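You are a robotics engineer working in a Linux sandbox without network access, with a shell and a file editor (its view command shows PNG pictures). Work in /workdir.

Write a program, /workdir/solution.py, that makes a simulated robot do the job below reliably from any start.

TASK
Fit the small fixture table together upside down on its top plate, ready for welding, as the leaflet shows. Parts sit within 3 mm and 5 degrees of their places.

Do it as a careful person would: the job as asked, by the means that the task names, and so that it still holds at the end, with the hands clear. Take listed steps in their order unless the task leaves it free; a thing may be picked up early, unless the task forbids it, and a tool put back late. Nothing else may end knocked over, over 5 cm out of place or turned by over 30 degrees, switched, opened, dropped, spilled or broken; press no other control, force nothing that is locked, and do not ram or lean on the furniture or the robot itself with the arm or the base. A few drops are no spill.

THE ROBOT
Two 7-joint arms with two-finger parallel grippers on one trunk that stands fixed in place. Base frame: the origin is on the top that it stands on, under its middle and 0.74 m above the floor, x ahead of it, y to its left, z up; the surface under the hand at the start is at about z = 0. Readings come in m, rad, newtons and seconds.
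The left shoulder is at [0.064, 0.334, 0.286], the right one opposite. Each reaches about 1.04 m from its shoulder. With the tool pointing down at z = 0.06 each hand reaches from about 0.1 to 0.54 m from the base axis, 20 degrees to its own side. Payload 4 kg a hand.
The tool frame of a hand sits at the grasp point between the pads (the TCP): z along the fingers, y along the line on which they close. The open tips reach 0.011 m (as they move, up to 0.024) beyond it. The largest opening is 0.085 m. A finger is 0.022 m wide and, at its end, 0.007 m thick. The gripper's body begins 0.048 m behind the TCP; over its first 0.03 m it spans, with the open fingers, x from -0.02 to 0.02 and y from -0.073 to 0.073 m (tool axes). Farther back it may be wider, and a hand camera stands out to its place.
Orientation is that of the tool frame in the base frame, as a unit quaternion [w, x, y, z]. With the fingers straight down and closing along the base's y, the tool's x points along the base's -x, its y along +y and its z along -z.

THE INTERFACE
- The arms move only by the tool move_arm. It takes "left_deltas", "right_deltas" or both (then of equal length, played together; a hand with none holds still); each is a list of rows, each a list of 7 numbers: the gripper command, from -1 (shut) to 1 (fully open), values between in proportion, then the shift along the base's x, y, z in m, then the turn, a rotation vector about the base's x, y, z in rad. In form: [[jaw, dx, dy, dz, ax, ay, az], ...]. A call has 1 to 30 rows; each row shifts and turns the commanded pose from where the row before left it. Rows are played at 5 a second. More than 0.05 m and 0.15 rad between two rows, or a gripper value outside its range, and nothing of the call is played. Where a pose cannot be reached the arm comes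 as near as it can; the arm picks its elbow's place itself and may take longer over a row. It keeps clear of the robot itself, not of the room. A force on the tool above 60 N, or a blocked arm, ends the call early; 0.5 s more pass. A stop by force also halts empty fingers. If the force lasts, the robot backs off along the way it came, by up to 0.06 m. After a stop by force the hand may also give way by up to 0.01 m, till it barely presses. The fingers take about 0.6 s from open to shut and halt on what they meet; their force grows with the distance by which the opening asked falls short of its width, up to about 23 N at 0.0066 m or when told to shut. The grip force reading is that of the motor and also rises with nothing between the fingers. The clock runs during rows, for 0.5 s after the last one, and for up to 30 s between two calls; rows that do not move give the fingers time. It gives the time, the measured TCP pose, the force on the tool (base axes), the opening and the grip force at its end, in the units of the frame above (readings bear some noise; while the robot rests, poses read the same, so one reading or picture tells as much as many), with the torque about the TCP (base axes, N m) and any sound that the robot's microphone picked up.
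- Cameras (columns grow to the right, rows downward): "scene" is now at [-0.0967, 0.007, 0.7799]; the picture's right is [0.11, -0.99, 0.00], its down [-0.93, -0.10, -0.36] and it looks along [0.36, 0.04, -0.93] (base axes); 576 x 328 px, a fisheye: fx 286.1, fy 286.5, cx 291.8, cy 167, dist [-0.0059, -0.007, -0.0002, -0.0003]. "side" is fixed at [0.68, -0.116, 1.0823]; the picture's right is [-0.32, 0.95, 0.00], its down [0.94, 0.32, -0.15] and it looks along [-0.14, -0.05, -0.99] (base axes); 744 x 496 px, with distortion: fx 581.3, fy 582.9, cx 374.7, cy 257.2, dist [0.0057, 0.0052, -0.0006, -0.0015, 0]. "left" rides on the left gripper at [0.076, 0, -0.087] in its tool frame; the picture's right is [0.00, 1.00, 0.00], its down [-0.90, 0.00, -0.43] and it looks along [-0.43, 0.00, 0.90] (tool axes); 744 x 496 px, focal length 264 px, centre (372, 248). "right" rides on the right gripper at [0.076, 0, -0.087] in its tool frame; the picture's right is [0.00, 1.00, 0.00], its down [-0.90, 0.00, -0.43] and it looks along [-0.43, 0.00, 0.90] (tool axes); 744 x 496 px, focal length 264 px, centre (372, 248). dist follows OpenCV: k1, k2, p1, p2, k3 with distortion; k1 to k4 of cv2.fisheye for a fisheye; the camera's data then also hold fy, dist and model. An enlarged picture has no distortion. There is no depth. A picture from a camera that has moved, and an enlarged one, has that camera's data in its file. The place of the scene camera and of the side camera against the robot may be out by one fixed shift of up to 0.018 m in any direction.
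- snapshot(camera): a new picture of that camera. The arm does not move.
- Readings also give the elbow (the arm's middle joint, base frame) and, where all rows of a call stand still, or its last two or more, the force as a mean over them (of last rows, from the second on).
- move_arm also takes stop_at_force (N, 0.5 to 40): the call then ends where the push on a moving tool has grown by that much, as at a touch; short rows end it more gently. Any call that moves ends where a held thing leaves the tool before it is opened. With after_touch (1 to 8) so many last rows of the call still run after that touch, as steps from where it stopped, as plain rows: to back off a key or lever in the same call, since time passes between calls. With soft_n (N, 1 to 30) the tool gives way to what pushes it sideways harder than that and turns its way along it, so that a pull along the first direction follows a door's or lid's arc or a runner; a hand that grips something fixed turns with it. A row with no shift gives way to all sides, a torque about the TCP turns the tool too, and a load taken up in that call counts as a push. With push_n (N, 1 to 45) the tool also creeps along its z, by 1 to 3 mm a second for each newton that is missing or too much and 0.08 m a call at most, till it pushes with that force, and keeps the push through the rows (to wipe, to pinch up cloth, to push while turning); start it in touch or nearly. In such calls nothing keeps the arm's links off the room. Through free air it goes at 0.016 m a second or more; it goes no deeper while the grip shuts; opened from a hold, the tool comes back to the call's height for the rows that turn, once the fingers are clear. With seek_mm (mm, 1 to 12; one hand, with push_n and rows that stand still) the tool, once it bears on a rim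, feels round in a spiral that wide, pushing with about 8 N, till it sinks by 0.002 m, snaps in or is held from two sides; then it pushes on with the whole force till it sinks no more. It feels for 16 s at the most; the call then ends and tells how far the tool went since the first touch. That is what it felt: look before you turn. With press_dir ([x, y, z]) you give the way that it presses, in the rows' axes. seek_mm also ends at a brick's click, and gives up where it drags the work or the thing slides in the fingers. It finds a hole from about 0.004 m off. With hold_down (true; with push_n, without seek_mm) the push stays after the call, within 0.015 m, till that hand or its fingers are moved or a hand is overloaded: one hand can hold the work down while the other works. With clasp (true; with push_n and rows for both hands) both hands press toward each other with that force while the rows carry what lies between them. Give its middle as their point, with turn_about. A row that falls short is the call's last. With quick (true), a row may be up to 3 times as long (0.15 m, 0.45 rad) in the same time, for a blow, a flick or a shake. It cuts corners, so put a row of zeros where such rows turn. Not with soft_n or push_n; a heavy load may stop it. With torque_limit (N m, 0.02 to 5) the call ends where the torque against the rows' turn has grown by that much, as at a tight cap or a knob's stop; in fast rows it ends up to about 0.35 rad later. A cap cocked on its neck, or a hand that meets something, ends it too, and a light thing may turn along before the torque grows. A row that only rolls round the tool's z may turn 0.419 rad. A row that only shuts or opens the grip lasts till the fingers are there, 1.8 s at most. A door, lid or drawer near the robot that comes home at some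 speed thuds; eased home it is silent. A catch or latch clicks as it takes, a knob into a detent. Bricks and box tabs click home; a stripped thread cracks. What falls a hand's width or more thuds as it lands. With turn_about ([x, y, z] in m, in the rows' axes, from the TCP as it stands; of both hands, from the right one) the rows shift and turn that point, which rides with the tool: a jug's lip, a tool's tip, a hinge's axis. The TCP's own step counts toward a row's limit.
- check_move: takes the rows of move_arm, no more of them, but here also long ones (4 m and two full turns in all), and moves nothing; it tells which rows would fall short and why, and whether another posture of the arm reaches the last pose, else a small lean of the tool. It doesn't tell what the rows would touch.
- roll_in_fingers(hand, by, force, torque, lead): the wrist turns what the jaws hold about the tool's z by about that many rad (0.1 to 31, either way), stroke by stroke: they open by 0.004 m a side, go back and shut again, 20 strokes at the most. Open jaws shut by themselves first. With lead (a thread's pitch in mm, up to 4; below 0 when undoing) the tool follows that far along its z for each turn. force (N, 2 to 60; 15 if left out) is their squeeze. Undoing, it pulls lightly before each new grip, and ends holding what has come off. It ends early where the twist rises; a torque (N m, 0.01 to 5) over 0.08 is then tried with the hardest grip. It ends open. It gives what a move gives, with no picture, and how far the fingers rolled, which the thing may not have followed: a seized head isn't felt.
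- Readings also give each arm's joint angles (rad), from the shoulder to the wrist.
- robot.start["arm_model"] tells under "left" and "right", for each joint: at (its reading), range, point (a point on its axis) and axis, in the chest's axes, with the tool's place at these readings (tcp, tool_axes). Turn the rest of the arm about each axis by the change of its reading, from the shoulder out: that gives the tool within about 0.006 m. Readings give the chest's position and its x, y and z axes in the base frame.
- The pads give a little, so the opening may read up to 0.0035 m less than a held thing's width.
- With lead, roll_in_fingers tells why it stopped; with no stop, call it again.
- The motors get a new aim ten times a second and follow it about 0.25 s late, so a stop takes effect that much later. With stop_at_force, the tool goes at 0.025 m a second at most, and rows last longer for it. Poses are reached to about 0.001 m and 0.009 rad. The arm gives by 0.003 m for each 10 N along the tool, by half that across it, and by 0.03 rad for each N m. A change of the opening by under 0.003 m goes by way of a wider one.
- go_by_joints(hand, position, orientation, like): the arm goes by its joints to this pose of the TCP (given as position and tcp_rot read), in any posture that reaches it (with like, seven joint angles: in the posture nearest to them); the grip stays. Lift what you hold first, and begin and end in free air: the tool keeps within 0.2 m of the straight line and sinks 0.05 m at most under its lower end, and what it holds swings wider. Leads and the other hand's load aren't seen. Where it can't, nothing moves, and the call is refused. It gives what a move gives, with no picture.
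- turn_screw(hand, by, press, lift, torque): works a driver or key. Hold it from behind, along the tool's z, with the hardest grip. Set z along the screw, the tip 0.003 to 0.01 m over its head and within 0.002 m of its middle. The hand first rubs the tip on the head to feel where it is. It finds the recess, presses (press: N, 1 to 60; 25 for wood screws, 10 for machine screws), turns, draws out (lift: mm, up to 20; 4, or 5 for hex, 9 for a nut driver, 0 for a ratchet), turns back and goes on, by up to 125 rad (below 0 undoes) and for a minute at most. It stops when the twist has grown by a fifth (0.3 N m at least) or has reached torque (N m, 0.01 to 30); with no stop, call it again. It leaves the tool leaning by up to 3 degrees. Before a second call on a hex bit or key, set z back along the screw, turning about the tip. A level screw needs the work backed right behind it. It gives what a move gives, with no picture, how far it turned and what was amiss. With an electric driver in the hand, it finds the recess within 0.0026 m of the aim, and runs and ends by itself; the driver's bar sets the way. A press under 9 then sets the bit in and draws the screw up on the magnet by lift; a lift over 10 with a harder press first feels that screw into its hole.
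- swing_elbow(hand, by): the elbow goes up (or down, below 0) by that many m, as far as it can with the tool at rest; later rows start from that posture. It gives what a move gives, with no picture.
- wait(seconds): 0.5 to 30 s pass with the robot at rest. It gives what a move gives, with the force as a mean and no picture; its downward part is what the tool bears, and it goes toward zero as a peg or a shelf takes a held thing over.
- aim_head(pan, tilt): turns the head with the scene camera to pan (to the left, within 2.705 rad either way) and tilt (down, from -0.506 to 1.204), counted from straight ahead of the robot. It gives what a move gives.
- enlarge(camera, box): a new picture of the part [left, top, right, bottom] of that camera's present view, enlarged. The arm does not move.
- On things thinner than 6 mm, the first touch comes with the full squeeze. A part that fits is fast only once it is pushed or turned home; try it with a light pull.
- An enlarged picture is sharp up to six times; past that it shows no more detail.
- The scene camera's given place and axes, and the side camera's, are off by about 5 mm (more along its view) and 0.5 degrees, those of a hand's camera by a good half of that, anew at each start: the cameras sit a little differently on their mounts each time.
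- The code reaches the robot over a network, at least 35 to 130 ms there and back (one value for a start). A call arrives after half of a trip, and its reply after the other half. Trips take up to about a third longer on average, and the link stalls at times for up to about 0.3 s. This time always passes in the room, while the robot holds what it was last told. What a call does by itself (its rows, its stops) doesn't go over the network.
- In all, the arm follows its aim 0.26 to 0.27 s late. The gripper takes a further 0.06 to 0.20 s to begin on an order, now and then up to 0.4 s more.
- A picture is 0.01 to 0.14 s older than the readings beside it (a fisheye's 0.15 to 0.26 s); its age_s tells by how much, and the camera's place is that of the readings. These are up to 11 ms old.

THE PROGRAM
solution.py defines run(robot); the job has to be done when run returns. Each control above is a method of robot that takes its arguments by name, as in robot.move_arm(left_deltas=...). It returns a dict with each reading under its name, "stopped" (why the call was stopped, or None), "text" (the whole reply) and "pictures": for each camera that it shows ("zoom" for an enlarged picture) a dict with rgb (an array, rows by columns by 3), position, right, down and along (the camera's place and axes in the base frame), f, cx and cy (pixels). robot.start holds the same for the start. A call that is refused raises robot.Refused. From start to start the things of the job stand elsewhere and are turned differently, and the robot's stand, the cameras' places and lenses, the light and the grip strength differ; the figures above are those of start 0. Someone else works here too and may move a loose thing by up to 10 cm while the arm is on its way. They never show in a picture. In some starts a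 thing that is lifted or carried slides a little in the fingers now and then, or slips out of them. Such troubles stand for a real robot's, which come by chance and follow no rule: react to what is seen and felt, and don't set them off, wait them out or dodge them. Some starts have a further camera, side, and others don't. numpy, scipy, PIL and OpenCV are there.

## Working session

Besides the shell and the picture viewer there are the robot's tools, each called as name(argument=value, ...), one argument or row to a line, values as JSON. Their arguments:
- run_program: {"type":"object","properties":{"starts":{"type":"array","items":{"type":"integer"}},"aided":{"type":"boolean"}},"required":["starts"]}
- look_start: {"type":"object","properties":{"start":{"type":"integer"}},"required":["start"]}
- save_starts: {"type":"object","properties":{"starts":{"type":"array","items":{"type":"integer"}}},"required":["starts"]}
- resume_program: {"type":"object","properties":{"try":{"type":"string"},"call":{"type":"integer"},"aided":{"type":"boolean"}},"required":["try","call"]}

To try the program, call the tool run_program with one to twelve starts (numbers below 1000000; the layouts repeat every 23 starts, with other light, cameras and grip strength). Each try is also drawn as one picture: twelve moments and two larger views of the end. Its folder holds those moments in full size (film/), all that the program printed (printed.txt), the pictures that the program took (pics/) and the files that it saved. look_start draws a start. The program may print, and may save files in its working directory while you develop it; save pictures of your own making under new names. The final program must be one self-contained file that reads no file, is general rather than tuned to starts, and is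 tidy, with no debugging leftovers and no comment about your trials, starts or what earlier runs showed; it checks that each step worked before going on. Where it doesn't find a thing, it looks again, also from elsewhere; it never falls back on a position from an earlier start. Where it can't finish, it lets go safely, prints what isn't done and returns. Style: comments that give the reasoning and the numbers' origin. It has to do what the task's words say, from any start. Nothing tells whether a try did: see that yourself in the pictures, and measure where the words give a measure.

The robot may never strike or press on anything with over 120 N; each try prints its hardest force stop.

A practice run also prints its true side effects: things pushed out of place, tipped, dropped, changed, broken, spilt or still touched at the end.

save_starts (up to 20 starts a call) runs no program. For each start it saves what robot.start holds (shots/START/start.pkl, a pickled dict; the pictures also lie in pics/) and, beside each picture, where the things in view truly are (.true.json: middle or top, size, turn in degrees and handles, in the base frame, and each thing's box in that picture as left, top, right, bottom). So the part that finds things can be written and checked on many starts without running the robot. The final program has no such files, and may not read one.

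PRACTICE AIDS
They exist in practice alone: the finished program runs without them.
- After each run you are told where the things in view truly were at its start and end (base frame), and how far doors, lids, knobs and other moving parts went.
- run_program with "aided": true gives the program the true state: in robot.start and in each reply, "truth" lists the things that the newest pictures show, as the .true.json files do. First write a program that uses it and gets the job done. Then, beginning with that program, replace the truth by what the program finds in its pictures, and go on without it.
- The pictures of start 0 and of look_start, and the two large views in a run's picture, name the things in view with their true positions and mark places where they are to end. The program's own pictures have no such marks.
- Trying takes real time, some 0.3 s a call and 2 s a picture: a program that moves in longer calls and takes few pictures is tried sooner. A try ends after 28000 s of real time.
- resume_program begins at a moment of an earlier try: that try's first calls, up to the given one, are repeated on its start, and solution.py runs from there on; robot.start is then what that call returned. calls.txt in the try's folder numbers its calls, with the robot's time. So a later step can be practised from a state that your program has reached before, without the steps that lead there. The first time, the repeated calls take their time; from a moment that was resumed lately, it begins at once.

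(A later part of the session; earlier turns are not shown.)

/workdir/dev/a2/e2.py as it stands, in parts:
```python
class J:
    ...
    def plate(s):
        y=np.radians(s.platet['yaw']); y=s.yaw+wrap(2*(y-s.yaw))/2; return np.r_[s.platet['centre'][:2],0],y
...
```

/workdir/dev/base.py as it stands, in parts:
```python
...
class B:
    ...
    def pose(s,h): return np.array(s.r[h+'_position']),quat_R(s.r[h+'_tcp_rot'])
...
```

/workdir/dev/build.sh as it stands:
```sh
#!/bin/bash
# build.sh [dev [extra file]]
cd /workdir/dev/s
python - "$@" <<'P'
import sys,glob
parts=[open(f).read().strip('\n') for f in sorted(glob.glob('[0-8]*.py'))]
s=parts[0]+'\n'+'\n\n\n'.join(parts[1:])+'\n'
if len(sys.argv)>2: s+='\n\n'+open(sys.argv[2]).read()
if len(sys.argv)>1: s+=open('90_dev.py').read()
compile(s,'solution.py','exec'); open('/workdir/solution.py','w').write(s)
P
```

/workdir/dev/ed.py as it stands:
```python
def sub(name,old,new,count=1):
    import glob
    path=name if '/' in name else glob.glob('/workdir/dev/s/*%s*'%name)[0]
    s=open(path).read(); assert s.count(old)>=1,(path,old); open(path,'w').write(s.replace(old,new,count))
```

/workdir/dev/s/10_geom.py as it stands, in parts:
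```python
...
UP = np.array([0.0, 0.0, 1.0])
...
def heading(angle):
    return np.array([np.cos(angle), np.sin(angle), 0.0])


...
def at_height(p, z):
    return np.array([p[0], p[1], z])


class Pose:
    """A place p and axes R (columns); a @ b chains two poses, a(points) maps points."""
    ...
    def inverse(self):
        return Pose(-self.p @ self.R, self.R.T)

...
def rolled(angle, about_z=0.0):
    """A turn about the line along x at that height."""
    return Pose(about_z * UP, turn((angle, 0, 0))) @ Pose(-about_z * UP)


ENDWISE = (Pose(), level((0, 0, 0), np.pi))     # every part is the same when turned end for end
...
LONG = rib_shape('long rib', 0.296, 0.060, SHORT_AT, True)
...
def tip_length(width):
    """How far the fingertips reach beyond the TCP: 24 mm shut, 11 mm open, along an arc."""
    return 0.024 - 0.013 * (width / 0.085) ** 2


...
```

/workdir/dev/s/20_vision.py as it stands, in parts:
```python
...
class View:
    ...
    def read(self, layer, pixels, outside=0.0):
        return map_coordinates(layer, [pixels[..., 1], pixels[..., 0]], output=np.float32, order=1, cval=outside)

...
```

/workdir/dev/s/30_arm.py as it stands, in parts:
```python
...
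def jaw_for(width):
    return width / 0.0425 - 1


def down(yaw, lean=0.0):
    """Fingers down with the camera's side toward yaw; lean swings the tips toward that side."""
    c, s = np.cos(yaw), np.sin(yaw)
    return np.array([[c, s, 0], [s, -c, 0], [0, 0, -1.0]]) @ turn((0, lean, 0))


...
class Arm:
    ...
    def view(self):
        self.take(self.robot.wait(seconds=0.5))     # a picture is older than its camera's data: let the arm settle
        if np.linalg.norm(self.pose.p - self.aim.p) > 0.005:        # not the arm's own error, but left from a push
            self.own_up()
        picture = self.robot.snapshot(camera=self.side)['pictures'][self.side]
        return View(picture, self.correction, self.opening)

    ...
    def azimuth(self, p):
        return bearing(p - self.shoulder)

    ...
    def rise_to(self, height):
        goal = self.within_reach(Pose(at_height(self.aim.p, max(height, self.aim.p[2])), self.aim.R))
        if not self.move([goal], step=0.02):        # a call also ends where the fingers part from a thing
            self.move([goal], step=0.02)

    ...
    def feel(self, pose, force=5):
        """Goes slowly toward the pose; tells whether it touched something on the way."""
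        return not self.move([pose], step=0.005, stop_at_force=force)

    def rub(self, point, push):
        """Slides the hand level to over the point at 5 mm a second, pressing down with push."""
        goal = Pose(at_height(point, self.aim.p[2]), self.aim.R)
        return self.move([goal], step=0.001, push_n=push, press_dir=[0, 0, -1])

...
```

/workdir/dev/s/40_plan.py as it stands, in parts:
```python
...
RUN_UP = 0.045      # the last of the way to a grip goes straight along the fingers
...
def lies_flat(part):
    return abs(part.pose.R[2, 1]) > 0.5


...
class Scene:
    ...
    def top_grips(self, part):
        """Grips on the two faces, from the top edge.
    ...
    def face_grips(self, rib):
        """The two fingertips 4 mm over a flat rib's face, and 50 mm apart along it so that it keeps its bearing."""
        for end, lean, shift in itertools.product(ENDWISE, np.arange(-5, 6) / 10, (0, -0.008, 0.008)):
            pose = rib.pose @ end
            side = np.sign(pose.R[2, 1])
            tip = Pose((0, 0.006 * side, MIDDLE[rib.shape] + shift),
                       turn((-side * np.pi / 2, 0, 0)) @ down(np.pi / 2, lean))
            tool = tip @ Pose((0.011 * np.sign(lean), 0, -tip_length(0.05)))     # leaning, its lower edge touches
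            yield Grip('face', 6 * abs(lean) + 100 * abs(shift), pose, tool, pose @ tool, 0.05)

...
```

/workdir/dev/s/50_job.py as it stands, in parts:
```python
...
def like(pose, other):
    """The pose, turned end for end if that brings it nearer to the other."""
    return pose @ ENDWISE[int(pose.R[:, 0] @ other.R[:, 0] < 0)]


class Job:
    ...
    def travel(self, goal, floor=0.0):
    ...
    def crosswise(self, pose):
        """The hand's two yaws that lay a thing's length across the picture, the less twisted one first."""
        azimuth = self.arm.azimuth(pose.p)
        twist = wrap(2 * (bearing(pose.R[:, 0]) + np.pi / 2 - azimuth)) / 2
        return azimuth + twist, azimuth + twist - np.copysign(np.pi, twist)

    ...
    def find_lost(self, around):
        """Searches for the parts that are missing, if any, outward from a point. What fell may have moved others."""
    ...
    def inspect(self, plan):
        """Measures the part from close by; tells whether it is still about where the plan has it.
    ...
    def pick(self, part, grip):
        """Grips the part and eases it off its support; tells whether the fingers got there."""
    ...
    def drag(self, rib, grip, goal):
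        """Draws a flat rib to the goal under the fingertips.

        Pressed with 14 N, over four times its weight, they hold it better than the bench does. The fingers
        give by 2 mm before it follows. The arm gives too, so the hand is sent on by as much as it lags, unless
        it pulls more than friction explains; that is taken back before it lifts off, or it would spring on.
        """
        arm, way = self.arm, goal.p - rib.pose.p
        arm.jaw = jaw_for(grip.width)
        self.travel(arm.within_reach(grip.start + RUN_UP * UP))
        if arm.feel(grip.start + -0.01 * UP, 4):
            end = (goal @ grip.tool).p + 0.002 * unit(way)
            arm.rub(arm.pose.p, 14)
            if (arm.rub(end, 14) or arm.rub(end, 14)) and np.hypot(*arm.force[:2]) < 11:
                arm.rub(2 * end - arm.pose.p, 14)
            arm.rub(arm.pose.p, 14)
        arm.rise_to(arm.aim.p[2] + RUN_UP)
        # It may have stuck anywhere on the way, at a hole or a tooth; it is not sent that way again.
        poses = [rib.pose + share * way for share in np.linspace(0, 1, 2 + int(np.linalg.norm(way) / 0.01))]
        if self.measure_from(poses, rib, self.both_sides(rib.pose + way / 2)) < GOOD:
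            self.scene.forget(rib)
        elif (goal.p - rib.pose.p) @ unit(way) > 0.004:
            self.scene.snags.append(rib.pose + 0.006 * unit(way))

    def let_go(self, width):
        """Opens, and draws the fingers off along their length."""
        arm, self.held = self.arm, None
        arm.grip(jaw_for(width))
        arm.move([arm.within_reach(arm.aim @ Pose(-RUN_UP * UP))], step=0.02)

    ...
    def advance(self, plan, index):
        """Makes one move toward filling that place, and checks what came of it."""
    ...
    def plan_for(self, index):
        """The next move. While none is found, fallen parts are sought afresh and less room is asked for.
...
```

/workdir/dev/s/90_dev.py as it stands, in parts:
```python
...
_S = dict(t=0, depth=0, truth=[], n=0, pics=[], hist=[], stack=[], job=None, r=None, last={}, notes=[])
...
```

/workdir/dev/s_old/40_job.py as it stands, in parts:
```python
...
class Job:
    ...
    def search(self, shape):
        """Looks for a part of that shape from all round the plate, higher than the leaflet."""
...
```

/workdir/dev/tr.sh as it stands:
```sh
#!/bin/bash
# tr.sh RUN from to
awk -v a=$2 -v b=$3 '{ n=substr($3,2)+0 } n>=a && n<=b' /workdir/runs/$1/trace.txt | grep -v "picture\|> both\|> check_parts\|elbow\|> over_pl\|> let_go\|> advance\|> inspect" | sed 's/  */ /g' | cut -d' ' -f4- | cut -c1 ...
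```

```bash
cd /workdir && dev/tr.sh 033_start7 245 262 200; echo ......; dev/tr.sh 033_start7 274 294 200; echo ......;  dev/tr.sh 033_start7 325 349 200
```

```text
#245 < lie_of 0.96 long rib@(0.1472 -0.1082 0.0020 y129.9 t90) vs truth [ 0.5 -0.7 -0. ] yaw -0.1 tilt 90.0/90 cpu 7.8
#245 < note long rib@(0.1472 -0.1082 0.0020 y129.9 t90) loose
#245 < add_fallen long rib@(0.1472 -0.1082 0.0020 y129.9 t90) cpu 20.0
#245 < inspect False cpu 22.8
#245 < next_plan PLAN long rib@(0.1472 -0.1082 0.0020 y129.9 t90) [side cost 1.20 tool-tilt 0 roll -90] goal (0.2294 -0.0170 0.0200 y-45.0 t90) cpu 0.2
#248 rest error [-0.7 -0.6 -2.3]
#252 rest error [-2.7 1.6 -1.3]
#253 < measure_anew True long rib@(0.1472 -0.1083 0.0020 y129.9 t90) vs truth [ 0.4 -0.6 -0. ] yaw -0.1 tilt 90.0/90
#253 < inspect True 
#253 > pick long rib@(0.1472 -0.1083 0.0020 y129.9 t90) [side cost 1.20 tool-tilt 0 roll -90]
#256 move ['stop_at_force'] pos-aim [-1.9 -0.5 5.6] z 22.1 F [0.4 1.1 1.1] o 44.1 stopped in row 11 (left hand): the force 
#259 < pick True vs truth [ 0.9 -0.5 -0.3] yaw -0.2 tilt 90.2/90
#259 > set_down (0.2294 -0.0170 0.0200 y-45.0 t90) 0.04
#261 move [] pos-aim [-0.4 -2.1 -1.1] z 74.9 F [0.6 0.3 0.5] o 0.0 stopped in row 8 (left hand): the held t ['stopped in row 8 (left hand): the held thing left the tool; the commanded pose is now the 
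#261 ! travel Dropped() 
#261 ! set_down Dropped() 
#261 ! advance Dropped() [([0.199, -0.06, 0.02], 136.0, 90), ([0.479, 0.158, 0.021], -135.0, 0), ([0.374, 0.263, 0.021], -135.0, 0), ([0.454, 0.183, 0.021], -135.0, 0)]
#262 > find_lost [0.251 -0.037 0.136]
......
#274 < lie_of 0.88 long rib@(0.1990 -0.0594 0.0200 y135.6 t90) vs truth [ 0.4 -0.4 -0. ] yaw -0.4 tilt 90.0/90 cpu 12.8
#274 < note long rib@(0.1990 -0.0594 0.0200 y135.6 t90) loose
#274 < add_fallen long rib@(0.1990 -0.0594 0.0200 y135.6 t90) cpu 13.4
#274 < next_plan PLAN long rib@(0.1990 -0.0594 0.0200 y135.6 t90) [top cost 7.00 tool-tilt 50 roll -50] goal (0.3488 0.2882 0.0209 y45.0 t0) cpu 0.0
#281 rest error [-0.3 0.5 -2.3]
#282 < measure_anew True long rib@(0.1992 -0.0594 0.0200 y135.6 t90) vs truth [ 0.2 -0.6 -0. ] yaw -0.4 tilt 90.0/90
#282 < inspect True cpu 3.8
#282 > pick long rib@(0.1992 -0.0594 0.0200 y135.6 t90) [top cost 7.00 tool-tilt 50 roll -50]
#285 move ['stop_at_force'] pos-aim [-0.3 0.1 -0. ] z 33.2 F [-0.3 1. -1.1] o 29.9 
#291 < pick True vs truth [ -0.6 -13.5 11.2] yaw 0.6 tilt 49.9/49
#291 > seat (0.0000 0.0920 0.0185 y0.0 t0) False
#293 move [] pos-aim [-124.3 -50.8 -1.3] z 123.0 F [ 0.6 0.8 -0.1] o 0.0 stopped in row 14 (left hand): the held ['stopped in row 14 (left hand): the held thing left the tool; the commanded pose is no
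#293 ! travel Dropped() 
#293 ! seat Dropped() 
#293 ! advance Dropped() [([0.252, 0.051, 0.016], 168.0, 87), ([0.479, 0.158, 0.021], -135.0, 0), ([0.374, 0.263, 0.021], -135.0, 0), ([0.454, 0.183, 0.021], -135.0, 0)]
#294 > find_lost [0.301 0.168 0.185]
......
#325 < next_plan PLAN long rib@(0.2294 -0.0170 0.0200 y-45.0 t90) [top cost 7.00 tool-tilt 50 roll -50] goal (0.3485 0.2879 0.0210 y45.0 t0) cpu 0.0
#328 rest error [ 0.6 -1.1 -1.1]
#332 rest error [ 0.2 1.4 -0.4]
#333 < measure_anew True long rib@(0.2290 -0.0165 0.0200 y-44.8 t90) vs truth [ 0.4 -0.3 -0. ] yaw 0.2 tilt 90.0/90
#333 < inspect True cpu 3.8
#333 > pick long rib@(0.2290 -0.0165 0.0200 y-44.8 t90) [top cost 7.00 tool-tilt 50 roll -50]
#336 move ['stop_at_force'] pos-aim [-0.8 -0.5 0.1] z 33.3 F [-0.4 -0.1 -0.1] o 30.5 
#342 < pick True vs truth [ 0.3 -4.6 4.4] yaw 0.9 tilt 49.6/49
#342 > seat (0.0000 0.0920 0.0185 y0.0 t0) False
#345 rest error [-1.8 1.3 -0.6]
#346 < track_plate True 0.87 0.84 0.91 plate@(0.4137 0.2230 0.0025 y45.0 t0) vs truth [-0.2 0.3 -0.5] yaw 0.0 tilt 0.0/0
#346 > grip_anew (0.0000 0.0920 0.0185 y0.0 t0)
#348 move [] pos-aim [-12.4 1.7 36.2] z 121.2 F [ 0.1 -0.6 0.7] o 0.1 stopped in row 1 (left hand): the held t ['stopped in row 1 (left hand): the held thing left the tool; the commanded pose is now t
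#348 ! travel Dropped() 
#348 ! grip_anew Dropped() 
#348 ! seat Dropped() 
#348 ! advance Dropped() [([0.361, 0.276, 0.011], -135.0, 77), ([0.479, 0.158, 0.021], -135.0, 0), ([0.379, 0.258, 0.02], -135.0, 26), ([0.454, 0.183, 0.021], -135.0, 0)]
#349 > find_lost [0.350 0.294 0.182]
```

```bash
cd /workdir && dev/tr.sh 033_start11 510 527 220 | grep -v "rest err"; echo ......; dev/tr.sh 033_start11 539 556 220| grep -v "rest err"; echo ......;  dev/tr.sh 033_start11 617 645 200| grep -v "rest err"
```

```text
#510 < track_plate True 0.95 0.95 0.95 plate@(0.4498 0.1330 0.0025 y0.2 t0) vs truth [ 0.2 -0. -0.5] yaw 0.2 tilt 0.0/0
#510 < next_plan PLAN long rib@(0.4499 0.1334 0.0070 y0.1 t90) [side cost 0.00 tool-tilt 0 roll 90] goal (0.7497 0.1749 0.0200 y-90.0 t90) cpu 0.3
#518 < measure_anew True long rib@(0.4498 0.1335 0.0070 y0.2 t90) vs truth [0.2 0.5 0. ] yaw 0.2 tilt 90.0/90
#518 < inspect True cpu 4.0
#518 > pick long rib@(0.4498 0.1335 0.0070 y0.2 t90) [side cost 0.00 tool-tilt 0 roll 90]
#521 move ['stop_at_force'] pos-aim [-0. 2.4 5.3] z 26.9 F [0.7 0.7 1.3] o 43.7 stopped in row 11 (left hand): the force 
#524 < pick True vs truth [ 0.6 0.1 -0.2] yaw 0.2 tilt 90.1/90
#524 > set_down (0.7497 0.1749 0.0200 y-90.0 t90) 0.04
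#524 < route legs 3 height 0.185 cpu 3.2
#526 move [] pos-aim [ 23.9 -160.8 110.4] z 186.3 F [-0.9 0.6 -0.2] o 0.1 stopped in row 13 (left hand): the held ['heard: thud', 'stopped in row 13 (left hand): the held thing left the tool; the commanded pose is now th
#526 ! travel Dropped() 
#526 ! set_down Dropped() 
#526 ! advance Dropped() [([0.496, 0.138, 0.007], 167.0, 90), ([0.45, 0.041, 0.021], 0.0, 0), ([0.45, 0.19, 0.021], 0.0, 0), ([0.451, 0.077, 0.021], 0.0, 0)]
#527 > find_lost [0.586 0.150 0.246]
......
#539 < lie_of 0.94 long rib@(0.4955 0.1379 0.0070 y166.8 t90) vs truth [0.5 0.3 0. ] yaw -0.2 tilt 90.0/90 cpu 14.3
#539 < note long rib@(0.4955 0.1379 0.0070 y166.8 t90) loose
#539 < add_fallen long rib@(0.4955 0.1379 0.0070 y166.8 t90) cpu 15.2
#539 < next_plan PLAN long rib@(0.4955 0.1379 0.0070 y166.8 t90) [side cost 0.00 tool-tilt 0 roll 90] goal (0.7497 0.1749 0.0200 y-90.0 t90) cpu 0.2
#547 < measure_anew True long rib@(0.4957 0.1380 0.0070 y166.7 t90) vs truth [0.3 0.1 0. ] yaw -0.3 tilt 90.0/90
#547 < inspect True 
#547 > pick long rib@(0.4957 0.1380 0.0070 y166.7 t90) [side cost 0.00 tool-tilt 0 roll 90]
#550 move ['stop_at_force'] pos-aim [-2. -0.8 5.4] z 27.0 F [ 0.3 -0. 0.8] o 43.9 stopped in row 11 (left hand): the force 
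#553 < pick True vs truth [-0.2 0.2 -0.5] yaw -0.2 tilt 90.0/90
#553 > set_down (0.7497 0.1749 0.0200 y-90.0 t90) 0.04
#553 < route legs 3 height 0.185 cpu 2.8
#555 move [] pos-aim [ 37.7 -251.1 114.5] z 190.4 F [ 0.3 0.3 -0.6] o 0.0 stopped in row 6 (left hand): the held t ['stopped in row 6 (left hand): the held thing left the tool; the commanded pose is now the ']
#555 ! travel Dropped() 
#555 ! set_down Dropped() 
#555 ! advance Dropped() [([0.512, 0.193, 0.023], -180.0, 32), ([0.45, 0.041, 0.021], 0.0, 0), ([0.45, 0.198, 0.02], 0.0, 26), ([0.451, 0.077, 0.021], 0.0, 0)]
#556 > find_lost [0.496 0.139 0.250]
......
#617 < lie_of 0.88 long rib@(0.5121 0.1925 0.0213 y-179.7 t33) vs truth [-0.1 0.5 -1.7] yaw 0.3 tilt 33.3/32 cpu 16.5
#617 < note long rib@(0.5121 0.1925 0.0213 y-179.7 t33) loose
#617 < add_fallen long rib@(0.5121 0.1925 0.0213 y-179.7 t33) cpu 17.1
#617 < next_plan PLAN long rib@(0.5121 0.1925 0.0213 y-179.7 t33) [face cost 3.00 tool-tilt 28 roll 33] goal (0.4602 0.1662 0.0213 y-179.7 t33) cpu 5.7
#625 < measure 0.90 long rib@(0.4494 0.1977 0.0195 y-179.8 t26) vs truth [-0.6 -0.3 -0.5] yaw 0.2 tilt 25.7/26 0.90 0.91 0.87
#625 < measure_anew True long rib@(0.5119 0.1925 0.0219 y-179.7 t32) vs truth [ 0.1 0.5 -1.1] yaw 0.3 tilt 32.0/32
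#625 < inspect True 
#625 > drag long rib@(0.5119 0.1925 0.0219 y-179.7 t32) [face cost 3.00 tool-tilt 29 roll 32] (0.4602 0.1662 0.0213 y-179.7 t33)
#628 move ['stop_at_force'] pos-aim [0.6 0.9 4.5] z 32.9 F [ 0.3 -0.3 -0.8] o 49.8 stopped in row 11 (left hand): the force 
#629 move ['push_n'] pos-aim [ 1.8 0.8 -3.4] z 29.5 F [2.6 0.6 5.8] o 49.8 
#630 move ['push_n'] pos-aim [-14.1 35.8 -6.5] z 23.0 F [-0.5 7.1 12.9] o 51.5 
#631 move ['push_n'] pos-aim [-13.4 34.6 -6.2] z 23.3 F [0.7 0.5 1.5] o 50.3 stopped in row 5 (left hand): the held t ['stopped in row 5 (left hand): the held thing left the tool; the commanded pose i
#632 MOVED slotted top plate [0.45, 0.133, 0.003] [0.437, 0.128, 0.003] -180.0 -179.0
#632 move ['push_n'] pos-aim [-7.1 19.2 -1.3] z 22.0 F [-7.9 18.1 13.1] o 53.3 
#633 MOVED slotted top plate [0.437, 0.128, 0.003] [0.43, 0.125, 0.003] -179.0 -178.0
#633 move ['push_n'] pos-aim [-4.2 12.1 -1.1] z 22.2 F [-7.5 18.2 13.7] o 53.3 
#634 move ['push_n'] pos-aim [0.1 1.1 0.6] z 22.8 F [-1. 1.1 14.5] o 51.1 
#635 move [] pos-aim [ 1.7 0.7 -39.3] z 28.5 F [1.8 0.3 3.6] o 66.3 stopped in row 3 (left hand): the held t ['stopped in row 3 (left hand): the held thing left the tool; the commanded pose is now the
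#644 > find_lost [0.486 0.301 0.172]
```

```bash
cd /workdir && python - <<'P'
import glob,re,collections
C=collections.defaultdict(lambda:[0,0,[]])
for f in sorted(glob.glob('runs/0[23]*/trace.txt')):
    run=f.split('/')[1]
    if run<'021': continue
    cur=None
    for l in open(f):
        m=re.search(r'#(\d+) +> pick (\w+) \w+@.*\[(\w+) cost ([\d.]+) tool-tilt (\d+) roll (-?\d+)',l)
        if m: key=(m[2],m[3] if m[3]!='top' else 'scoop' if abs(int(m[6]))>25 else 'top'); cur=None
        if '< pick True' in l: cur=key; C[key][0]+=1
        if 'HOOK' in l and 'plate' not in l and 'frame-' not in l and cur: C[cur][0]-=1; cur=None
        if '! advance Dropped' in l and cur: C[cur][1]+=1; C[cur][2].append(run[1:3]+'_'+run.split('start')[1]+'#'+re.search(r'#(\d+)',l)[1]); cur=None
        if '> advance' in l: cur=None
for k,v in C.items(): print(k,v[0],v[1],v[2] if k[1]!='top' else '')
P
```

```text
('long', 'top') 289 13 
('short', 'top') 207 3 
('short', 'side') 12 2 ['21_10#263', '21_10#317']
('short', 'scoop') 10 0 []
('leg', 'top') 176 7 
('leg', 'side') 21 0 []
('long', 'side') 118 11 ['21_9#385', '26_26#89', '26_26#432', '26_34#1013', '26_34#1347', '27_18#197', '27_35#178', '27_9#964', '33_11#526', '33_11#555', '33_7#261']
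('long', 'scoop') 37 6 ['21_9#446', '27_16#454', '27_27#220', '27_29#491', '33_7#293', '33_7#348']
('leg', 'post') 8 0 []
```

```bash
cd /workdir && python - <<'P'
import glob,re,numpy as np
for f in sorted(glob.glob('runs/0[23]*/trace.txt')):
    run=f.split('/')[1]
    if run<'027': continue
    cur=None
    for l in open(f):
        if '> drag' in l:
            t=re.search(r'\(([-\d. ]+) y\S+ t(\d+)\).*\(([-\d. ]+) y',l); a,b=(np.array(t[k].split(),float) for k in (1,3)); cur=[run,'z%.0f'%(a[2]*1e3),'t'+t[2],'%.0fmm'%(np.linalg.norm(a-b)*1e3)]
        elif cur and "move ['push_n" in l:
            F=np.array(re.search(r'F \[(.*?)\]',l)[1].split(),float); cur.append('%.0f%s'%(np.hypot(*F[:2]),'s' if 'stopped' in l else ''))
        elif cur and ('picture' in l): print(*cur); cur=None
P
```

```text
027_start18 z2 t90 22mm 2 1 1 1
027_start18 z2 t90 4mm 4 5 4 4
027_start18 z2 t90 4mm 3 5 5 4
027_start18 z2 t90 4mm 0 5 4 2
027_start18 z2 t90 4mm 1 2 4 1
027_start18 z2 t90 4mm 1 6 6 0
027_start18 z2 t90 4mm 4 2 1 2
027_start18 z2 t90 31mm 1 5 4 4 2
027_start18 z2 t90 11mm 2 2 3 3
027_start18 z2 t90 4mm 2 4 2 1
027_start18 z2 t90 4mm 2 4 4 2
027_start18 z2 t90 14mm 1 5 8 2
027_start18 z2 t90 26mm 1 5 1 3
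027_start18 z2 t90 6mm 2 5 1 3
027_start18 z2 t90 6mm 2 6 3 1
027_start18 z2 t90 18mm 2 6 2 3
027_start27 z20 t90 22mm 3 3 8 7
027_start29 z2 t90 18mm 1 2 3 2
027_start31 z7 t90 20mm 2 5 8 2
027_start31 z7 t90 10mm 4 6 6 2
027_start34 z20 t90 18mm 3 8 7 5
027_start34 z20 t90 14mm 4 8 6 5
027_start34 z20 t90 14mm 3 8 7 6
027_start34 z7 t90 35mm 5 7 0s 7 7 4
027_start34 z7 t90 34mm 3 9 7 8 5
027_start34 z20 t90 14mm 4 8 7 6
027_start34 z20 t90 14mm 5 8 7 5
027_start34 z7 t90 34mm 2 8 8 7 6
027_start34 z7 t90 34mm 2 7 7 9 5
027_start34 z20 t90 14mm 4 8 9 6
027_start34 z20 t90 14mm 2 8 9 6
027_start34 z7 t90 34mm 2 8 8 8 6
027_start34 z7 t90 28mm 2 18 3
027_start34 z7 t90 34mm 4 0s 8 6 8 4
027_start34 z7 t90 32mm 2 9 3 1 4
027_start34 z20 t90 14mm 4 8 8 6
027_start34 z20 t90 14mm 0 8 7 6
027_start34 z7 t90 32mm 3 8 2 6 4
027_start34 z7 t90 32mm 2 8 2 4 2
027_start34 z20 t90 14mm 1 8 7 4
027_start34 z20 t90 14mm 4 8 8 6
027_start34 z7 t90 32mm 2 9 4 4 5
027_start34 z7 t90 32mm 2 8 3 5 5
027_start34 z20 t90 16mm 4 7 8 6
027_start9 z7 t90 35mm 3 5 1s 4 6 4
027_start9 z7 t90 34mm 3 8 2 3 1
027_start9 z7 t90 34mm 1 7 3 4 2
027_start9 z7 t90 34mm 3 7 3 5 2
027_start9 z7 t90 34mm 2 7 4 7 2
027_start9 z7 t90 34mm 3 8 2 1s 2
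027_start9 z7 t90 34mm 2 1s 7 2s 3
027_start9 z7 t90 34mm 1 1s 7 1s 3
027_start9 z7 t90 28mm 1 20 3
027_start9 z7 t90 36mm 3 8 6 7 2
027_start9 z7 t90 24mm 1 19 3
027_start9 z7 t90 30mm 2 1s 7 9 6 4
027_start9 z7 t90 34mm 3 8 8 7 3
027_start9 z7 t90 35mm 3 8 1s 4 6 1s
027_start9 z7 t90 32mm 3 8 8 0s 3
027_start9 z7 t90 34mm 3 8 8 2s 3
027_start9 z7 t90 34mm 3 4 0s 8 8 2
027_start9 z7 t90 36mm 2 8 8 8 4
027_start9 z7 t90 34mm 1 8 1s 3 5 2
027_start9 z7 t90 34mm 3 8 0s 3 7 3
027_start9 z7 t90 34mm 2 8 0s 1 3 3
029_start18 z5 t82 14mm 1 2 1s 1
033_start11 z20 t31 58mm 1 2 7 7 6 3
033_start11 z22 t32 58mm 3 7 1s 20 20 1
033_start11 z7 t90 12mm 2 9 9 2
033_start11 z7 t90 27mm 4 9 1s 3
033_start11 z7 t90 12mm 2 7 9 2
033_start11 z7 t90 27mm 1 8 1s 1
033_start11 z7 t90 23mm 3 7 7 2
033_start11 z7 t90 23mm 2 9 7 1
```

```bash
cd /workdir && python - <<'P'
exec(open('/workdir/dev/ed.py').read())
sub('job','''            arm.rub(arm.pose.p, 14)
            if (arm.rub(end, 14) or arm.rub(end, 14)) and np.hypot(*arm.force[:2]) < 11:
                arm.rub(2 * end - arm.pose.p, 14)
''','''            stages = np.linspace(arm.pose.p, end, 2 + int(np.linalg.norm(way) / 0.012))
            if all((arm.rub(p, 14) or arm.rub(p, 14)) and np.hypot(*arm.force[:2]) < 11 for p in stages):
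                arm.rub(2 * end - arm.pose.p, 14)
''')
sub('job','''        Pressed with 14 N, over four times its weight, they hold it better than the bench does. The fingers
        give by 2 mm before it follows. The arm gives too, so the hand is sent on by as much as it lags, unless
        it pulls more than friction explains; that is taken back before it lifts off, or it would spring on.
''','''        Pressed with 14 N, over four times its weight, they hold it better than the bench does. It goes in stages,
        and no farther once it pulls more than friction explains (11 N), or the plate might come along.
        The fingers give by 2 mm before it follows. The arm gives too, so the hand is sent on by as much as
        it lags; that is taken back before it lifts off, or it would spring on.
''')
sub('plan','''        for end, lean, shift in itertools.product(ENDWISE, np.arange(-5, 6) / 10, (0, -0.008, 0.008)):
''','''        if abs(rib.pose.R[2, 1]) < 0.8:     # steeper than with one edge on a comb: the push would wedge it
            return
        for end, lean, shift in itertools.product(ENDWISE, np.arange(-5, 6) / 10, (0, -0.008, 0.008)):
''')
P
dev/tr.sh 033_start11 672 860 190 | grep -v "rest err\|inspect T\|lie_of\|< note\|< route" | head -70
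```

```text
< measure_anew True long rib@(0.4273 0.2011 0.0095 y-178.2 t83) vs truth [-0.7 0.1 2.5] yaw -0.2 tilt 83.1/90
< next_plan PLAN long rib@(0.4273 0.2011 0.0095 y-178.2 t83) [side cost 2.00 tool-tilt 5 roll -85] goal (0.7497 0.1749 0.0200 y90.0 t90) cpu 4.1
< measure 0.94 long rib@(0.4868 0.1609 0.0071 y1.8 t90) vs truth [0.2 0.1 0.1] yaw -0.2 tilt 90.0/90 0.93 0.99 0.85
< measure_anew True long rib@(0.4278 0.2005 0.0071 y-178.2 t90) vs truth [-0.2 -0.4 0.1] yaw -0.2 tilt 90.0/90
< next_plan PLAN long rib@(0.4868 0.1609 0.0071 y1.8 t90) [face cost 0.00 tool-tilt 0 roll 90] goal (0.4872 0.1489 0.0071 y-178.2 t90) cpu 9.7
< measure 0.95 long rib@(0.4276 0.2006 0.0071 y-178.2 t90) vs truth [-0.4 -0.4 0.1] yaw -0.2 tilt 90.0/90 0.94 0.98 0.89
< measure_anew True long rib@(0.4866 0.1609 0.0071 y1.8 t90) vs truth [0.4 0. 0.1] yaw -0.2 tilt 90.0/90
> drag long rib@(0.4866 0.1609 0.0071 y1.8 t90) [face cost 0.00 tool-tilt 0 roll 90] (0.4872 0.1489 0.0071 y-178.2 t90)
move [] pos-aim [ 4.2 4.4 -1.1] z 76.5 F [ 0.1 -0.8 -0.2] o 49.9 
move ['stop_at_force'] pos-aim [4.2 2.2 7.2] z 29.8 F [-0.6 -0.1 0.4] o 49.9 stopped in row 11 (left hand): the force 
move ['push_n'] pos-aim [ 0. 0.3 -0.2] z 29.6 F [-0.6 -2.4 11.3] o 50.8 
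move ['push_n'] pos-aim [-5.1 2.7 0. ] z 29.6 F [-8.5 -1.1 14.1] o 50.8 
move ['push_n'] pos-aim [-4.4 3.5 -0.1] z 29.5 F [-8.5 -0.4 13.2] o 50.8 
move ['push_n'] pos-aim [-0.2 1.5 0.1] z 29.6 F [-1.7 -0.7 14.7] o 50.8 
move [] pos-aim [ 0.8 0.5 -6. ] z 68.6 F [-0.7 -0.9 -0.2] o 50.0 
move [] pos-aim [ 1.3 -2.3 -6. ] z 195.4 F [ 0.3 -0.5 -0.4] o 85.1 
< measure 0.92 long rib@(0.4868 0.1600 0.0071 y1.7 t90) vs truth [ 0.2 -0. 0.1] yaw -0.3 tilt 90.0/90 0.91 0.96 0.86
< measure 0.92 long rib@(0.4868 0.1600 0.0071 y1.7 t90) vs truth [ 0.2 -0. 0.1] yaw -0.3 tilt 90.0/90 0.91 0.96 0.86
< measure 0.93 long rib@(0.4868 0.1600 0.0071 y1.7 t90) vs truth [ 0.2 -0. 0.1] yaw -0.3 tilt 90.0/90 0.92 0.96 0.88
< measure 0.92 long rib@(0.4868 0.1600 0.0071 y1.7 t90) vs truth [ 0.2 -0. 0.1] yaw -0.3 tilt 90.0/90 0.91 0.96 0.86
< measure 0.92 long rib@(0.4868 0.1600 0.0071 y1.7 t90) vs truth [ 0.2 -0. 0.1] yaw -0.3 tilt 90.0/90 0.91 0.96 0.86
< measure 0.86 long rib@(0.4869 0.1600 0.0071 y1.7 t90) vs truth [0.1 0. 0.1] yaw -0.3 tilt 90.0/90 0.86 0.88 0.82
< measure 0.53 long rib@(0.4869 0.1620 0.0083 y1.1 t83) vs truth [ 0. -2. 1.3] yaw -0.9 tilt 83.5/90 0.53 0.51 0.57
< measure 0.93 long rib@(0.4868 0.1600 0.0071 y1.7 t90) vs truth [ 0.2 -0. 0.1] yaw -0.3 tilt 90.0/90 0.92 0.96 0.88
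< next_plan PLAN long rib@(0.4868 0.1600 0.0071 y1.7 t90) [face cost 0.00 tool-tilt 0 roll 90] goal (0.5112 0.1488 0.0071 y-178.3 t90) cpu 9.9
< measure 0.96 long rib@(0.4277 0.2008 0.0071 y-178.1 t90) vs truth [-0.3 -0.2 0.1] yaw -0.1 tilt 90.0/90 0.95 0.98 0.91
< measure_anew True long rib@(0.4871 0.1600 0.0071 y1.7 t90) vs truth [-0.1 -0. 0.1] yaw -0.3 tilt 90.0/90
> drag long rib@(0.4871 0.1600 0.0071 y1.7 t90) [face cost 0.00 tool-tilt 0 roll 90] (0.5112 0.1488 0.0071 y-178.3 t90)
move ['stop_at_force'] pos-aim [-3.1 3.6 7.4] z 30.0 F [-0. -0.6 0.3] o 50.0 stopped in row 12 (left hand): the force 
move ['push_n'] pos-aim [-0.2 0.2 -0.2] z 29.8 F [-0.6 -3.7 10.2] o 50.9 
move ['push_n'] pos-aim [-4.7 -0.7 -0.4] z 29.4 F [-6.4 -5.9 13.9] o 51.0 
move ['push_n'] pos-aim [-6. 0.9 0.6] z 30.0 F [ 0.8 -1.2 2.1] o 50.1 stopped in row 5 (left hand): the held t ['stopped in row 5 (left hand): the held thing left the tool; the commanded pos
move ['push_n'] pos-aim [-0.6 1.1 -0.3] z 29.7 F [-0.8 -2.5 9.1] o 51.0 
< measure 0.88 long rib@(0.4869 0.1599 0.0071 y1.7 t90) vs truth [0.1 0.1 0.1] yaw -0.3 tilt 90.0/90 0.87 0.88 0.86
< measure 0.84 long rib@(0.4870 0.1601 0.0071 y1.8 t90) vs truth [ 0. -0.1 0.1] yaw -0.2 tilt 90.0/90 0.44 0.64 0.15
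< measure 0.85 long rib@(0.4870 0.1601 0.0071 y1.8 t90) vs truth [ 0. -0.1 0.1] yaw -0.2 tilt 90.0/90 0.44 0.63 0.17
< measure 0.88 long rib@(0.4869 0.1599 0.0071 y1.7 t90) vs truth [0.1 0.1 0.1] yaw -0.3 tilt 90.0/90 0.87 0.88 0.86
< measure 0.88 long rib@(0.4869 0.1599 0.0071 y1.7 t90) vs truth [0.1 0.1 0.1] yaw -0.3 tilt 90.0/90 0.87 0.88 0.86
< measure 0.69 long rib@(0.4866 0.1605 0.0102 y1.7 t81) vs truth [ 0.4 -0.5 3.2] yaw -0.3 tilt 80.9/90 0.67 0.77 0.52
< measure 0.87 long rib@(0.4870 0.1599 0.0071 y1.7 t90) vs truth [0. 0.1 0.1] yaw -0.3 tilt 90.0/90 0.86 0.87 0.85
< next_plan PLAN long rib@(0.4277 0.2008 0.0071 y-178.1 t90) [face cost 0.00 tool-tilt 0 roll 90] goal (0.4273 0.2128 0.0071 y-178.1 t90) cpu 8.0
< measure 0.93 long rib@(0.4870 0.1602 0.0071 y1.7 t90) vs truth [-0. -0.2 0.1] yaw -0.3 tilt 90.0/90 0.92 0.97 0.85
< measure_anew True long rib@(0.4277 0.2008 0.0071 y-178.2 t90) vs truth [-0.3 -0.1 0.1] yaw -0.2 tilt 90.0/90
> drag long rib@(0.4277 0.2008 0.0071 y-178.2 t90) [face cost 0.00 tool-tilt 0 roll 90] (0.4273 0.2128 0.0071 y-178.1 t90)
move ['stop_at_force'] pos-aim [-0. 0.7 7.2] z 29.8 F [ 0.2 -0.9 0.8] o 50.3 stopped in row 11 (left hand): the force 
move ['push_n'] pos-aim [0.2 0.8 0. ] z 29.8 F [-0.9 -1.6 10.9] o 50.9 
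move ['push_n'] pos-aim [ 5.1 2.7 -0.3] z 29.5 F [ 6.7 -0.3 15.9] o 50.9 
move ['push_n'] pos-aim [ 6. 3.1 -0.2] z 29.3 F [ 8.7 0.2 14.3] o 50.9 
move ['push_n'] pos-aim [-0.1 1.7 0.1] z 29.4 F [-1.3 -1.8 15. ] o 50.9 
move [] pos-aim [ 0.8 1.4 -38.1] z 36.3 F [-0.1 0.8 0.4] o 49.9 stopped in row 3 (left hand): the held t ['stopped in row 3 (left hand): the held thing left the tool; the commanded pose is n
< measure 0.94 long rib@(0.4277 0.2007 0.0071 y-178.2 t90) vs truth [-0.4 -0.3 0.1] yaw -0.2 tilt 90.0/90 0.93 0.97 0.87
< measure 0.52 long rib@(0.4272 0.2026 0.0131 y-178.9 t80) vs truth [-0.8 1.6 6.1] yaw -0.9 tilt 79.9/90 0.50 0.58 0.40
< measure 0.94 long rib@(0.4277 0.2007 0.0071 y-178.2 t90) vs truth [-0.4 -0.3 0.1] yaw -0.2 tilt 90.0/90 0.93 0.97 0.87
< measure 0.94 long rib@(0.4276 0.2007 0.0071 y-178.2 t90) vs truth [-0.4 -0.3 0.1] yaw -0.2 tilt 90.0/90 0.93 0.97 0.88
< measure 0.94 long rib@(0.4277 0.2007 0.0071 y-178.2 t90) vs truth [-0.4 -0.3 0.1] yaw -0.2 tilt 90.0/90 0.93 0.97 0.87
< measure 0.94 long rib@(0.4276 0.2007 0.0071 y-178.2 t90) vs truth [-0.4 -0.3 0.1] yaw -0.2 tilt 90.0/90 0.93 0.97 0.88
< next_plan PLAN long rib@(0.4276 0.2007 0.0071 y-178.2 t90) [face cost 0.00 tool-tilt 0 roll 90] goal (0.4512 0.2134 0.0071 y-178.2 t90) cpu 5.7
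< measure 0.79 long rib@(0.4869 0.1596 0.0070 y1.8 t90) vs truth [0.1 0.4 0. ] yaw -0.2 tilt 90.0/90 0.79 0.78 0.81
< measure_anew True long rib@(0.4275 0.2008 0.0071 y-178.2 t90) vs truth [-0.5 -0.2 0.1] yaw -0.2 tilt 90.0/90
> drag long rib@(0.4275 0.2008 0.0071 y-178.2 t90) [face cost 0.00 tool-tilt 0 roll 90] (0.4512 0.2134 0.0071 y-178.2 t90)
move ['stop_at_force'] pos-aim [-2.2 -0.5 7.4] z 30.0 F [-0. -1.2 1. ] o 50.2 stopped in row 12 (left hand): the force 
move ['push_n'] pos-aim [-0.2 0.5 -0.4] z 29.6 F [-1.1 -0.9 11.6] o 51.0 
move ['push_n'] pos-aim [ 4. -2.8 -0.1] z 29.5 F [ 5.3 -5.7 13.8] o 51.5 
move ['push_n'] pos-aim [ 4.5 -1. 0.5] z 30.0 F [-1.2 -0.3 2.5] o 50.0 stopped in row 5 (left hand): the held t ['stopped in row 5 (left hand): the held thing left the tool; the commanded po
move ['push_n'] pos-aim [ 0.2 1.2 -0.3] z 29.7 F [-1. -0.6 8.3] o 50.3 
< measure 0.94 long rib@(0.4278 0.2007 0.0071 y-178.2 t90) vs truth [-0.2 -0.3 0.1] yaw -0.2 tilt 90.0/90 0.92 0.98 0.86
< measure 0.94 long rib@(0.4278 0.2007 0.0071 y-178.2 t90) vs truth [-0.2 -0.3 0.1] yaw -0.2 tilt 90.0/90 0.92 0.98 0.86
< measure 0.86 long rib@(0.4278 0.2007 0.0071 y-178.2 t90) vs truth [-0.3 -0.3 0.1] yaw -0.2 tilt 90.0/90 0.86 0.86 0.87
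< measure 0.94 long rib@(0.4278 0.2007 0.0071 y-178.2 t90) vs truth [-0.2 -0.3 0.1] yaw -0.2 tilt 90.0/90 0.92 0.98 0.86
< measure 0.86 long rib@(0.4278 0.2007 0.0071 y-178.2 t90) vs truth [-0.3 -0.3 0.1] yaw -0.2 tilt 90.0/90 0.86 0.86 0.86
```

```bash
cd /workdir && python - <<'P'
import glob,re,numpy as np
for f in sorted(glob.glob('runs/0[23]*/trace.txt')):
    run=f.split('/')[1]
    if run<'026': continue
    cur=None; out=[]
    for l in open(f):
        if '> drag' in l:
            t=re.search(r'> drag (\w).*?\(([-\d. ]+) y\S+ t(\d+)\).*\(([-\d. ]+) y',l); a,b=(np.array(t[k].split(),float) for k in (2,4)); cur=dict(s=t[1],a=a,b=b,F=[],m=[])
        elif cur and "move ['push_n" in l:
            F=np.array(re.search(r'F \[(.*?)\]',l)[1].split(),float); cur['F'].append((np.hypot(*F[:2]),F[2]))
        elif cur and '< measure ' in l:
            t=re.search(r'measure ([\d.]+).*?\(([-\d. ]+) y',l); cur['m'].append((float(t[1]),np.array(t[2].split(),float)))
        elif cur and ('next_plan' in l or 'find_lost' in l):
            p=max(cur['m'],key=lambda m:m[0])[1] if cur['m'] else cur['a']*np.nan
            out.append('%s%.0f:%.0f/%.0f F%.1f/%.0f'%(cur['s'],cur['a'][2]*1e3,np.linalg.norm(p-cur['a'])*1e3,np.linalg.norm(cur['b']-cur['a'])*1e3,*max(cur['F'],default=(0,0)))); cur=None
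    if out: print(run,' | '.join(out[:14]))
P
```

```text
026_start16 l34:nan/88 F8.1/14 | l2:nan/75 F6.4/12 | l2:nan/130 F6.4/14 | l2:nan/64 F6.8/14 | l2:nan/80 F3.9/13 | l2:nan/20 F5.5/13 | l2:nan/46 F7.2/12 | l2:nan/23 F6.1/14 | l2:nan/24 F7.2/15 | l2:nan/23 F5.7/14 | l2:nan/25 F6.5/14 | l2:nan/23 F6.9/16 | l7:nan/36 F7.7/15 | l7:nan/35 F9.2/15
026_start18 l2:nan/26 F6.3/12 | l2:nan/22 F6.1/14 | l2:nan/26 F8.3/15 | l2:nan/21 F5.8/15 | l7:nan/35 F8.5/13 | l7:nan/34 F9.1/15 | l2:nan/22 F6.4/15 | l2:nan/17 F6.7/15 | l2:nan/24 F8.5/14 | l2:nan/15 F6.4/15 | l2:nan/18 F7.1/14 | l2:nan/13 F5.2/14 | l2:nan/22 F7.4/14 | l7:nan/32 F7.8/14
026_start26 l7:nan/34 F8.8/14 | l7:nan/34 F7.5/13 | l7:nan/34 F8.9/15 | l7:nan/12 F8.3/13 | l7:nan/10 F8.1/13 | l7:nan/32 F7.7/12 | l7:nan/24 F9.3/15 | l7:nan/32 F7.9/14 | l7:nan/34 F20.2/13 | l7:nan/34 F8.6/14 | l7:nan/32 F7.3/13 | l7:nan/26 F20.3/14 | l7:nan/32 F7.6/13 | l7:nan/24 F19.5/14
026_start27 l20:nan/58 F6.7/13 | l7:nan/32 F8.1/14 | l18:nan/58 F8.5/14 | l7:nan/34 F6.8/12 | l9:nan/25 F0.0/0 | l20:nan/50 F4.9/14 | l8:nan/4 F6.2/14 | l7:nan/32 F7.1/14 | l2:nan/49 F5.5/14 | l7:nan/32 F7.7/13 | l2:nan/29 F4.8/12 | l2:nan/59 F5.4/17 | l2:nan/130 F4.8/13 | l2:nan/129 F6.8/13
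026_start29 l7:nan/32 F8.4/14 | l7:nan/30 F20.8/15 | l7:nan/32 F7.4/14 | l7:nan/32 F7.4/12 | l7:nan/34 F8.6/15 | l7:nan/34 F6.7/13 | l6:nan/25 F19.9/14 | l7:nan/34 F8.8/14 | l7:nan/34 F9.0/14 | l7:nan/35 F8.6/15 | l7:nan/32 F8.7/15 | l7:nan/35 F7.5/13 | l7:nan/25 F19.2/14 | l7:nan/32 F9.8/16
026_start31 l20:nan/58 F8.4/12 | l20:nan/58 F9.1/15 | l20:nan/58 F8.4/13 | l20:nan/58 F7.1/15 | l20:nan/58 F8.2/12 | l20:nan/58 F8.8/14 | l20:nan/58 F7.9/13 | l20:nan/58 F8.1/14 | l20:nan/58 F7.8/14 | l20:nan/58 F8.1/12 | l20:nan/58 F8.6/13 | l20:nan/58 F9.1/14 | l20:nan/58 F7.4/12 | l20:nan/58 F8.4/14
026_start34 l20:nan/14 F8.1/14 | l20:nan/58 F7.7/14 | l2:nan/53 F7.2/14 | l18:nan/16 F8.9/16 | l18:nan/16 F5.1/10 | l2:nan/53 F6.3/14 | l7:nan/34 F8.3/15 | l7:nan/34 F7.7/13 | l7:nan/28 F19.6/14 | l7:nan/31 F8.9/14 | l7:nan/31 F8.1/14 | l7:nan/31 F8.0/13 | l7:nan/31 F8.1/16 | l7:nan/31 F8.5/14
026_start35 l7:nan/32 F8.3/13 | l7:nan/34 F9.4/14 | l7:nan/27 F22.1/15 | l7:nan/32 F8.9/14 | l7:nan/32 F8.4/14 | l7:nan/32 F7.5/13 | l7:nan/32 F8.2/14 | l7:nan/34 F8.1/15 | l8:nan/25 F22.2/16 | l7:nan/32 F8.6/14 | l7:nan/33 F8.9/15 | l7:nan/32 F8.9/14 | l7:nan/33 F9.0/14 | l7:nan/34 F9.4/16
026_start9 l7:nan/33 F6.7/13 | l7:nan/34 F8.2/12 | l7:nan/32 F7.8/13 | l7:nan/25 F21.5/15
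027_start18 s2:nan/22 F1.6/13 | s2:nan/4 F5.5/13 | s2:nan/4 F4.8/14 | s2:nan/4 F5.0/17 | s2:nan/4 F4.1/14 | s2:nan/4 F6.0/14 | s2:nan/4 F4.0/12 | s2:nan/31 F5.0/14 | s2:nan/11 F3.4/13 | s2:nan/4 F4.2/14 | s2:nan/4 F3.9/16 | s2:nan/14 F8.4/14 | s2:nan/26 F5.0/16 | s2:nan/6 F5.4/12
027_start27 l20:nan/22 F7.8/13
027_start29 s2:nan/18 F3.1/12
027_start31 l7:nan/20 F8.0/13 | l7:nan/10 F6.3/14
027_start34 l20:nan/18 F7.7/15 | l20:nan/14 F8.2/15 | l20:nan/14 F8.1/13 | l7:nan/35 F7.4/13 | l7:nan/34 F9.1/15 | l20:nan/14 F7.9/15 | l20:nan/14 F8.1/14 | l7:nan/34 F8.5/15 | l7:nan/34 F9.4/14 | l20:nan/14 F8.5/14 | l20:nan/14 F8.8/14 | l7:nan/34 F8.1/16 | l7:nan/28 F17.9/15 | l7:nan/34 F8.1/14
027_start9 l7:nan/35 F5.8/14 | l7:nan/34 F7.6/12 | l7:nan/34 F7.2/13 | l7:nan/34 F6.9/13 | l7:nan/34 F7.0/12 | l7:nan/34 F8.2/15 | l7:nan/34 F7.1/12 | l7:nan/34 F6.7/12 | l7:nan/28 F20.2/14 | l7:nan/36 F7.7/13 | l7:nan/24 F19.5/14 | l7:nan/30 F8.5/14 | l7:nan/34 F8.4/14 | l7:nan/35 F7.7/15
029_start18 s5:14/14 F1.7/15
033_start11 l20:3/58 F7.2/15 | l22:nan/58 F19.7/13 | l7:1/12 F8.6/14 | l7:0/27 F8.7/14 | l7:0/12 F8.7/14 | l7:0/27 F7.8/14 | l7:0/23 F7.2/15 | l7:0/23 F8.5/14
```

```bash
cd /workdir && cat > dev/hook_fric.py <<'P'
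def assemble(self):
    sc, arm = self.scene, self.arm
    while True:
        plan = self.plan_for(0)
        if plan.part.shape is LONG: break
        self.advance(plan, 0)
    rib = plan.part; self.inspect(plan); plan = sc.plan(rib, sc.top_grips(rib), [plan.goal]); self.pick(rib, plan.grip)
    goal = like(sc.plate.pose, plan.goal) @ Pose((0, 0, 0.0025)) @ rolled(0.6) @ Pose((0, 0, 0.024))
    tool = goal @ self.in_hand.inverse()
    self.travel(tool + 0.04 * UP); arm.feel(tool + -0.006 * UP); self.let_go(0.06)
    self.find_lost(sc.plate.pose.p)
    rib = next(p for p in sc.loose if lies_flat(p))
    def true(): return np.array(min((t for t in _S['truth'] if t['name'] == 'long rib'), key=lambda t: np.linalg.norm(t['centre'] - rib.pose.p))['centre'])
    side = sc.plate.pose.R[:, 1]
    for push, lean, width, across in ((14, 0, 0.05, 0), (25, 0, 0.05, 0), (38, 0, 0.05, 0), (14, 0.3, 0.05, 0), (14, -0.3, 0.05, 0), (14, 0, 0.0, 0), (14, 0, 0.085, 0), (14, 0, 0.006, 1)):
        p0 = true(); way = side * (0.015 if (p0 - sc.plate.pose.p) @ side < 0 else -0.015)
        yaw = self.crosswise(rib.pose)[0] + across * np.pi / 2 * -np.sign(self.crosswise(rib.pose)[0] - arm.azimuth(p0))
        s = np.sign(heading(yaw) @ way)
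        tool = Pose(at_height(p0, 0.013), down(yaw, lean * s)) @ Pose((0.011 * np.sign(lean * s), 0, -tip_length(width)))
        arm.jaw = jaw_for(width); self.travel(tool + RUN_UP * UP); arm.feel(tool + -0.01 * UP, 4)
        arm.rub(arm.pose.p, push); arm.rub(arm.pose.p, push); a = arm.pose.p; arm.rub(a + way, push); F = arm.force; b = arm.pose.p; arm.rub(arm.pose.p, push)
        arm.rise_to(0.12); arm.rise_to(0.2); arm.view()
        print('push', push, 'lean', lean, 'width', width, 'F', F, 'hand %.1f' % (np.linalg.norm(b - a) * 1e3), 'rib', (true() - p0) * 1e3)
        rib.pose = rib.pose + (true() - p0)
Job.assemble = assemble
P
dev/build.sh dev /workdir/dev/hook_fric.py
```

```text
(no output)
```

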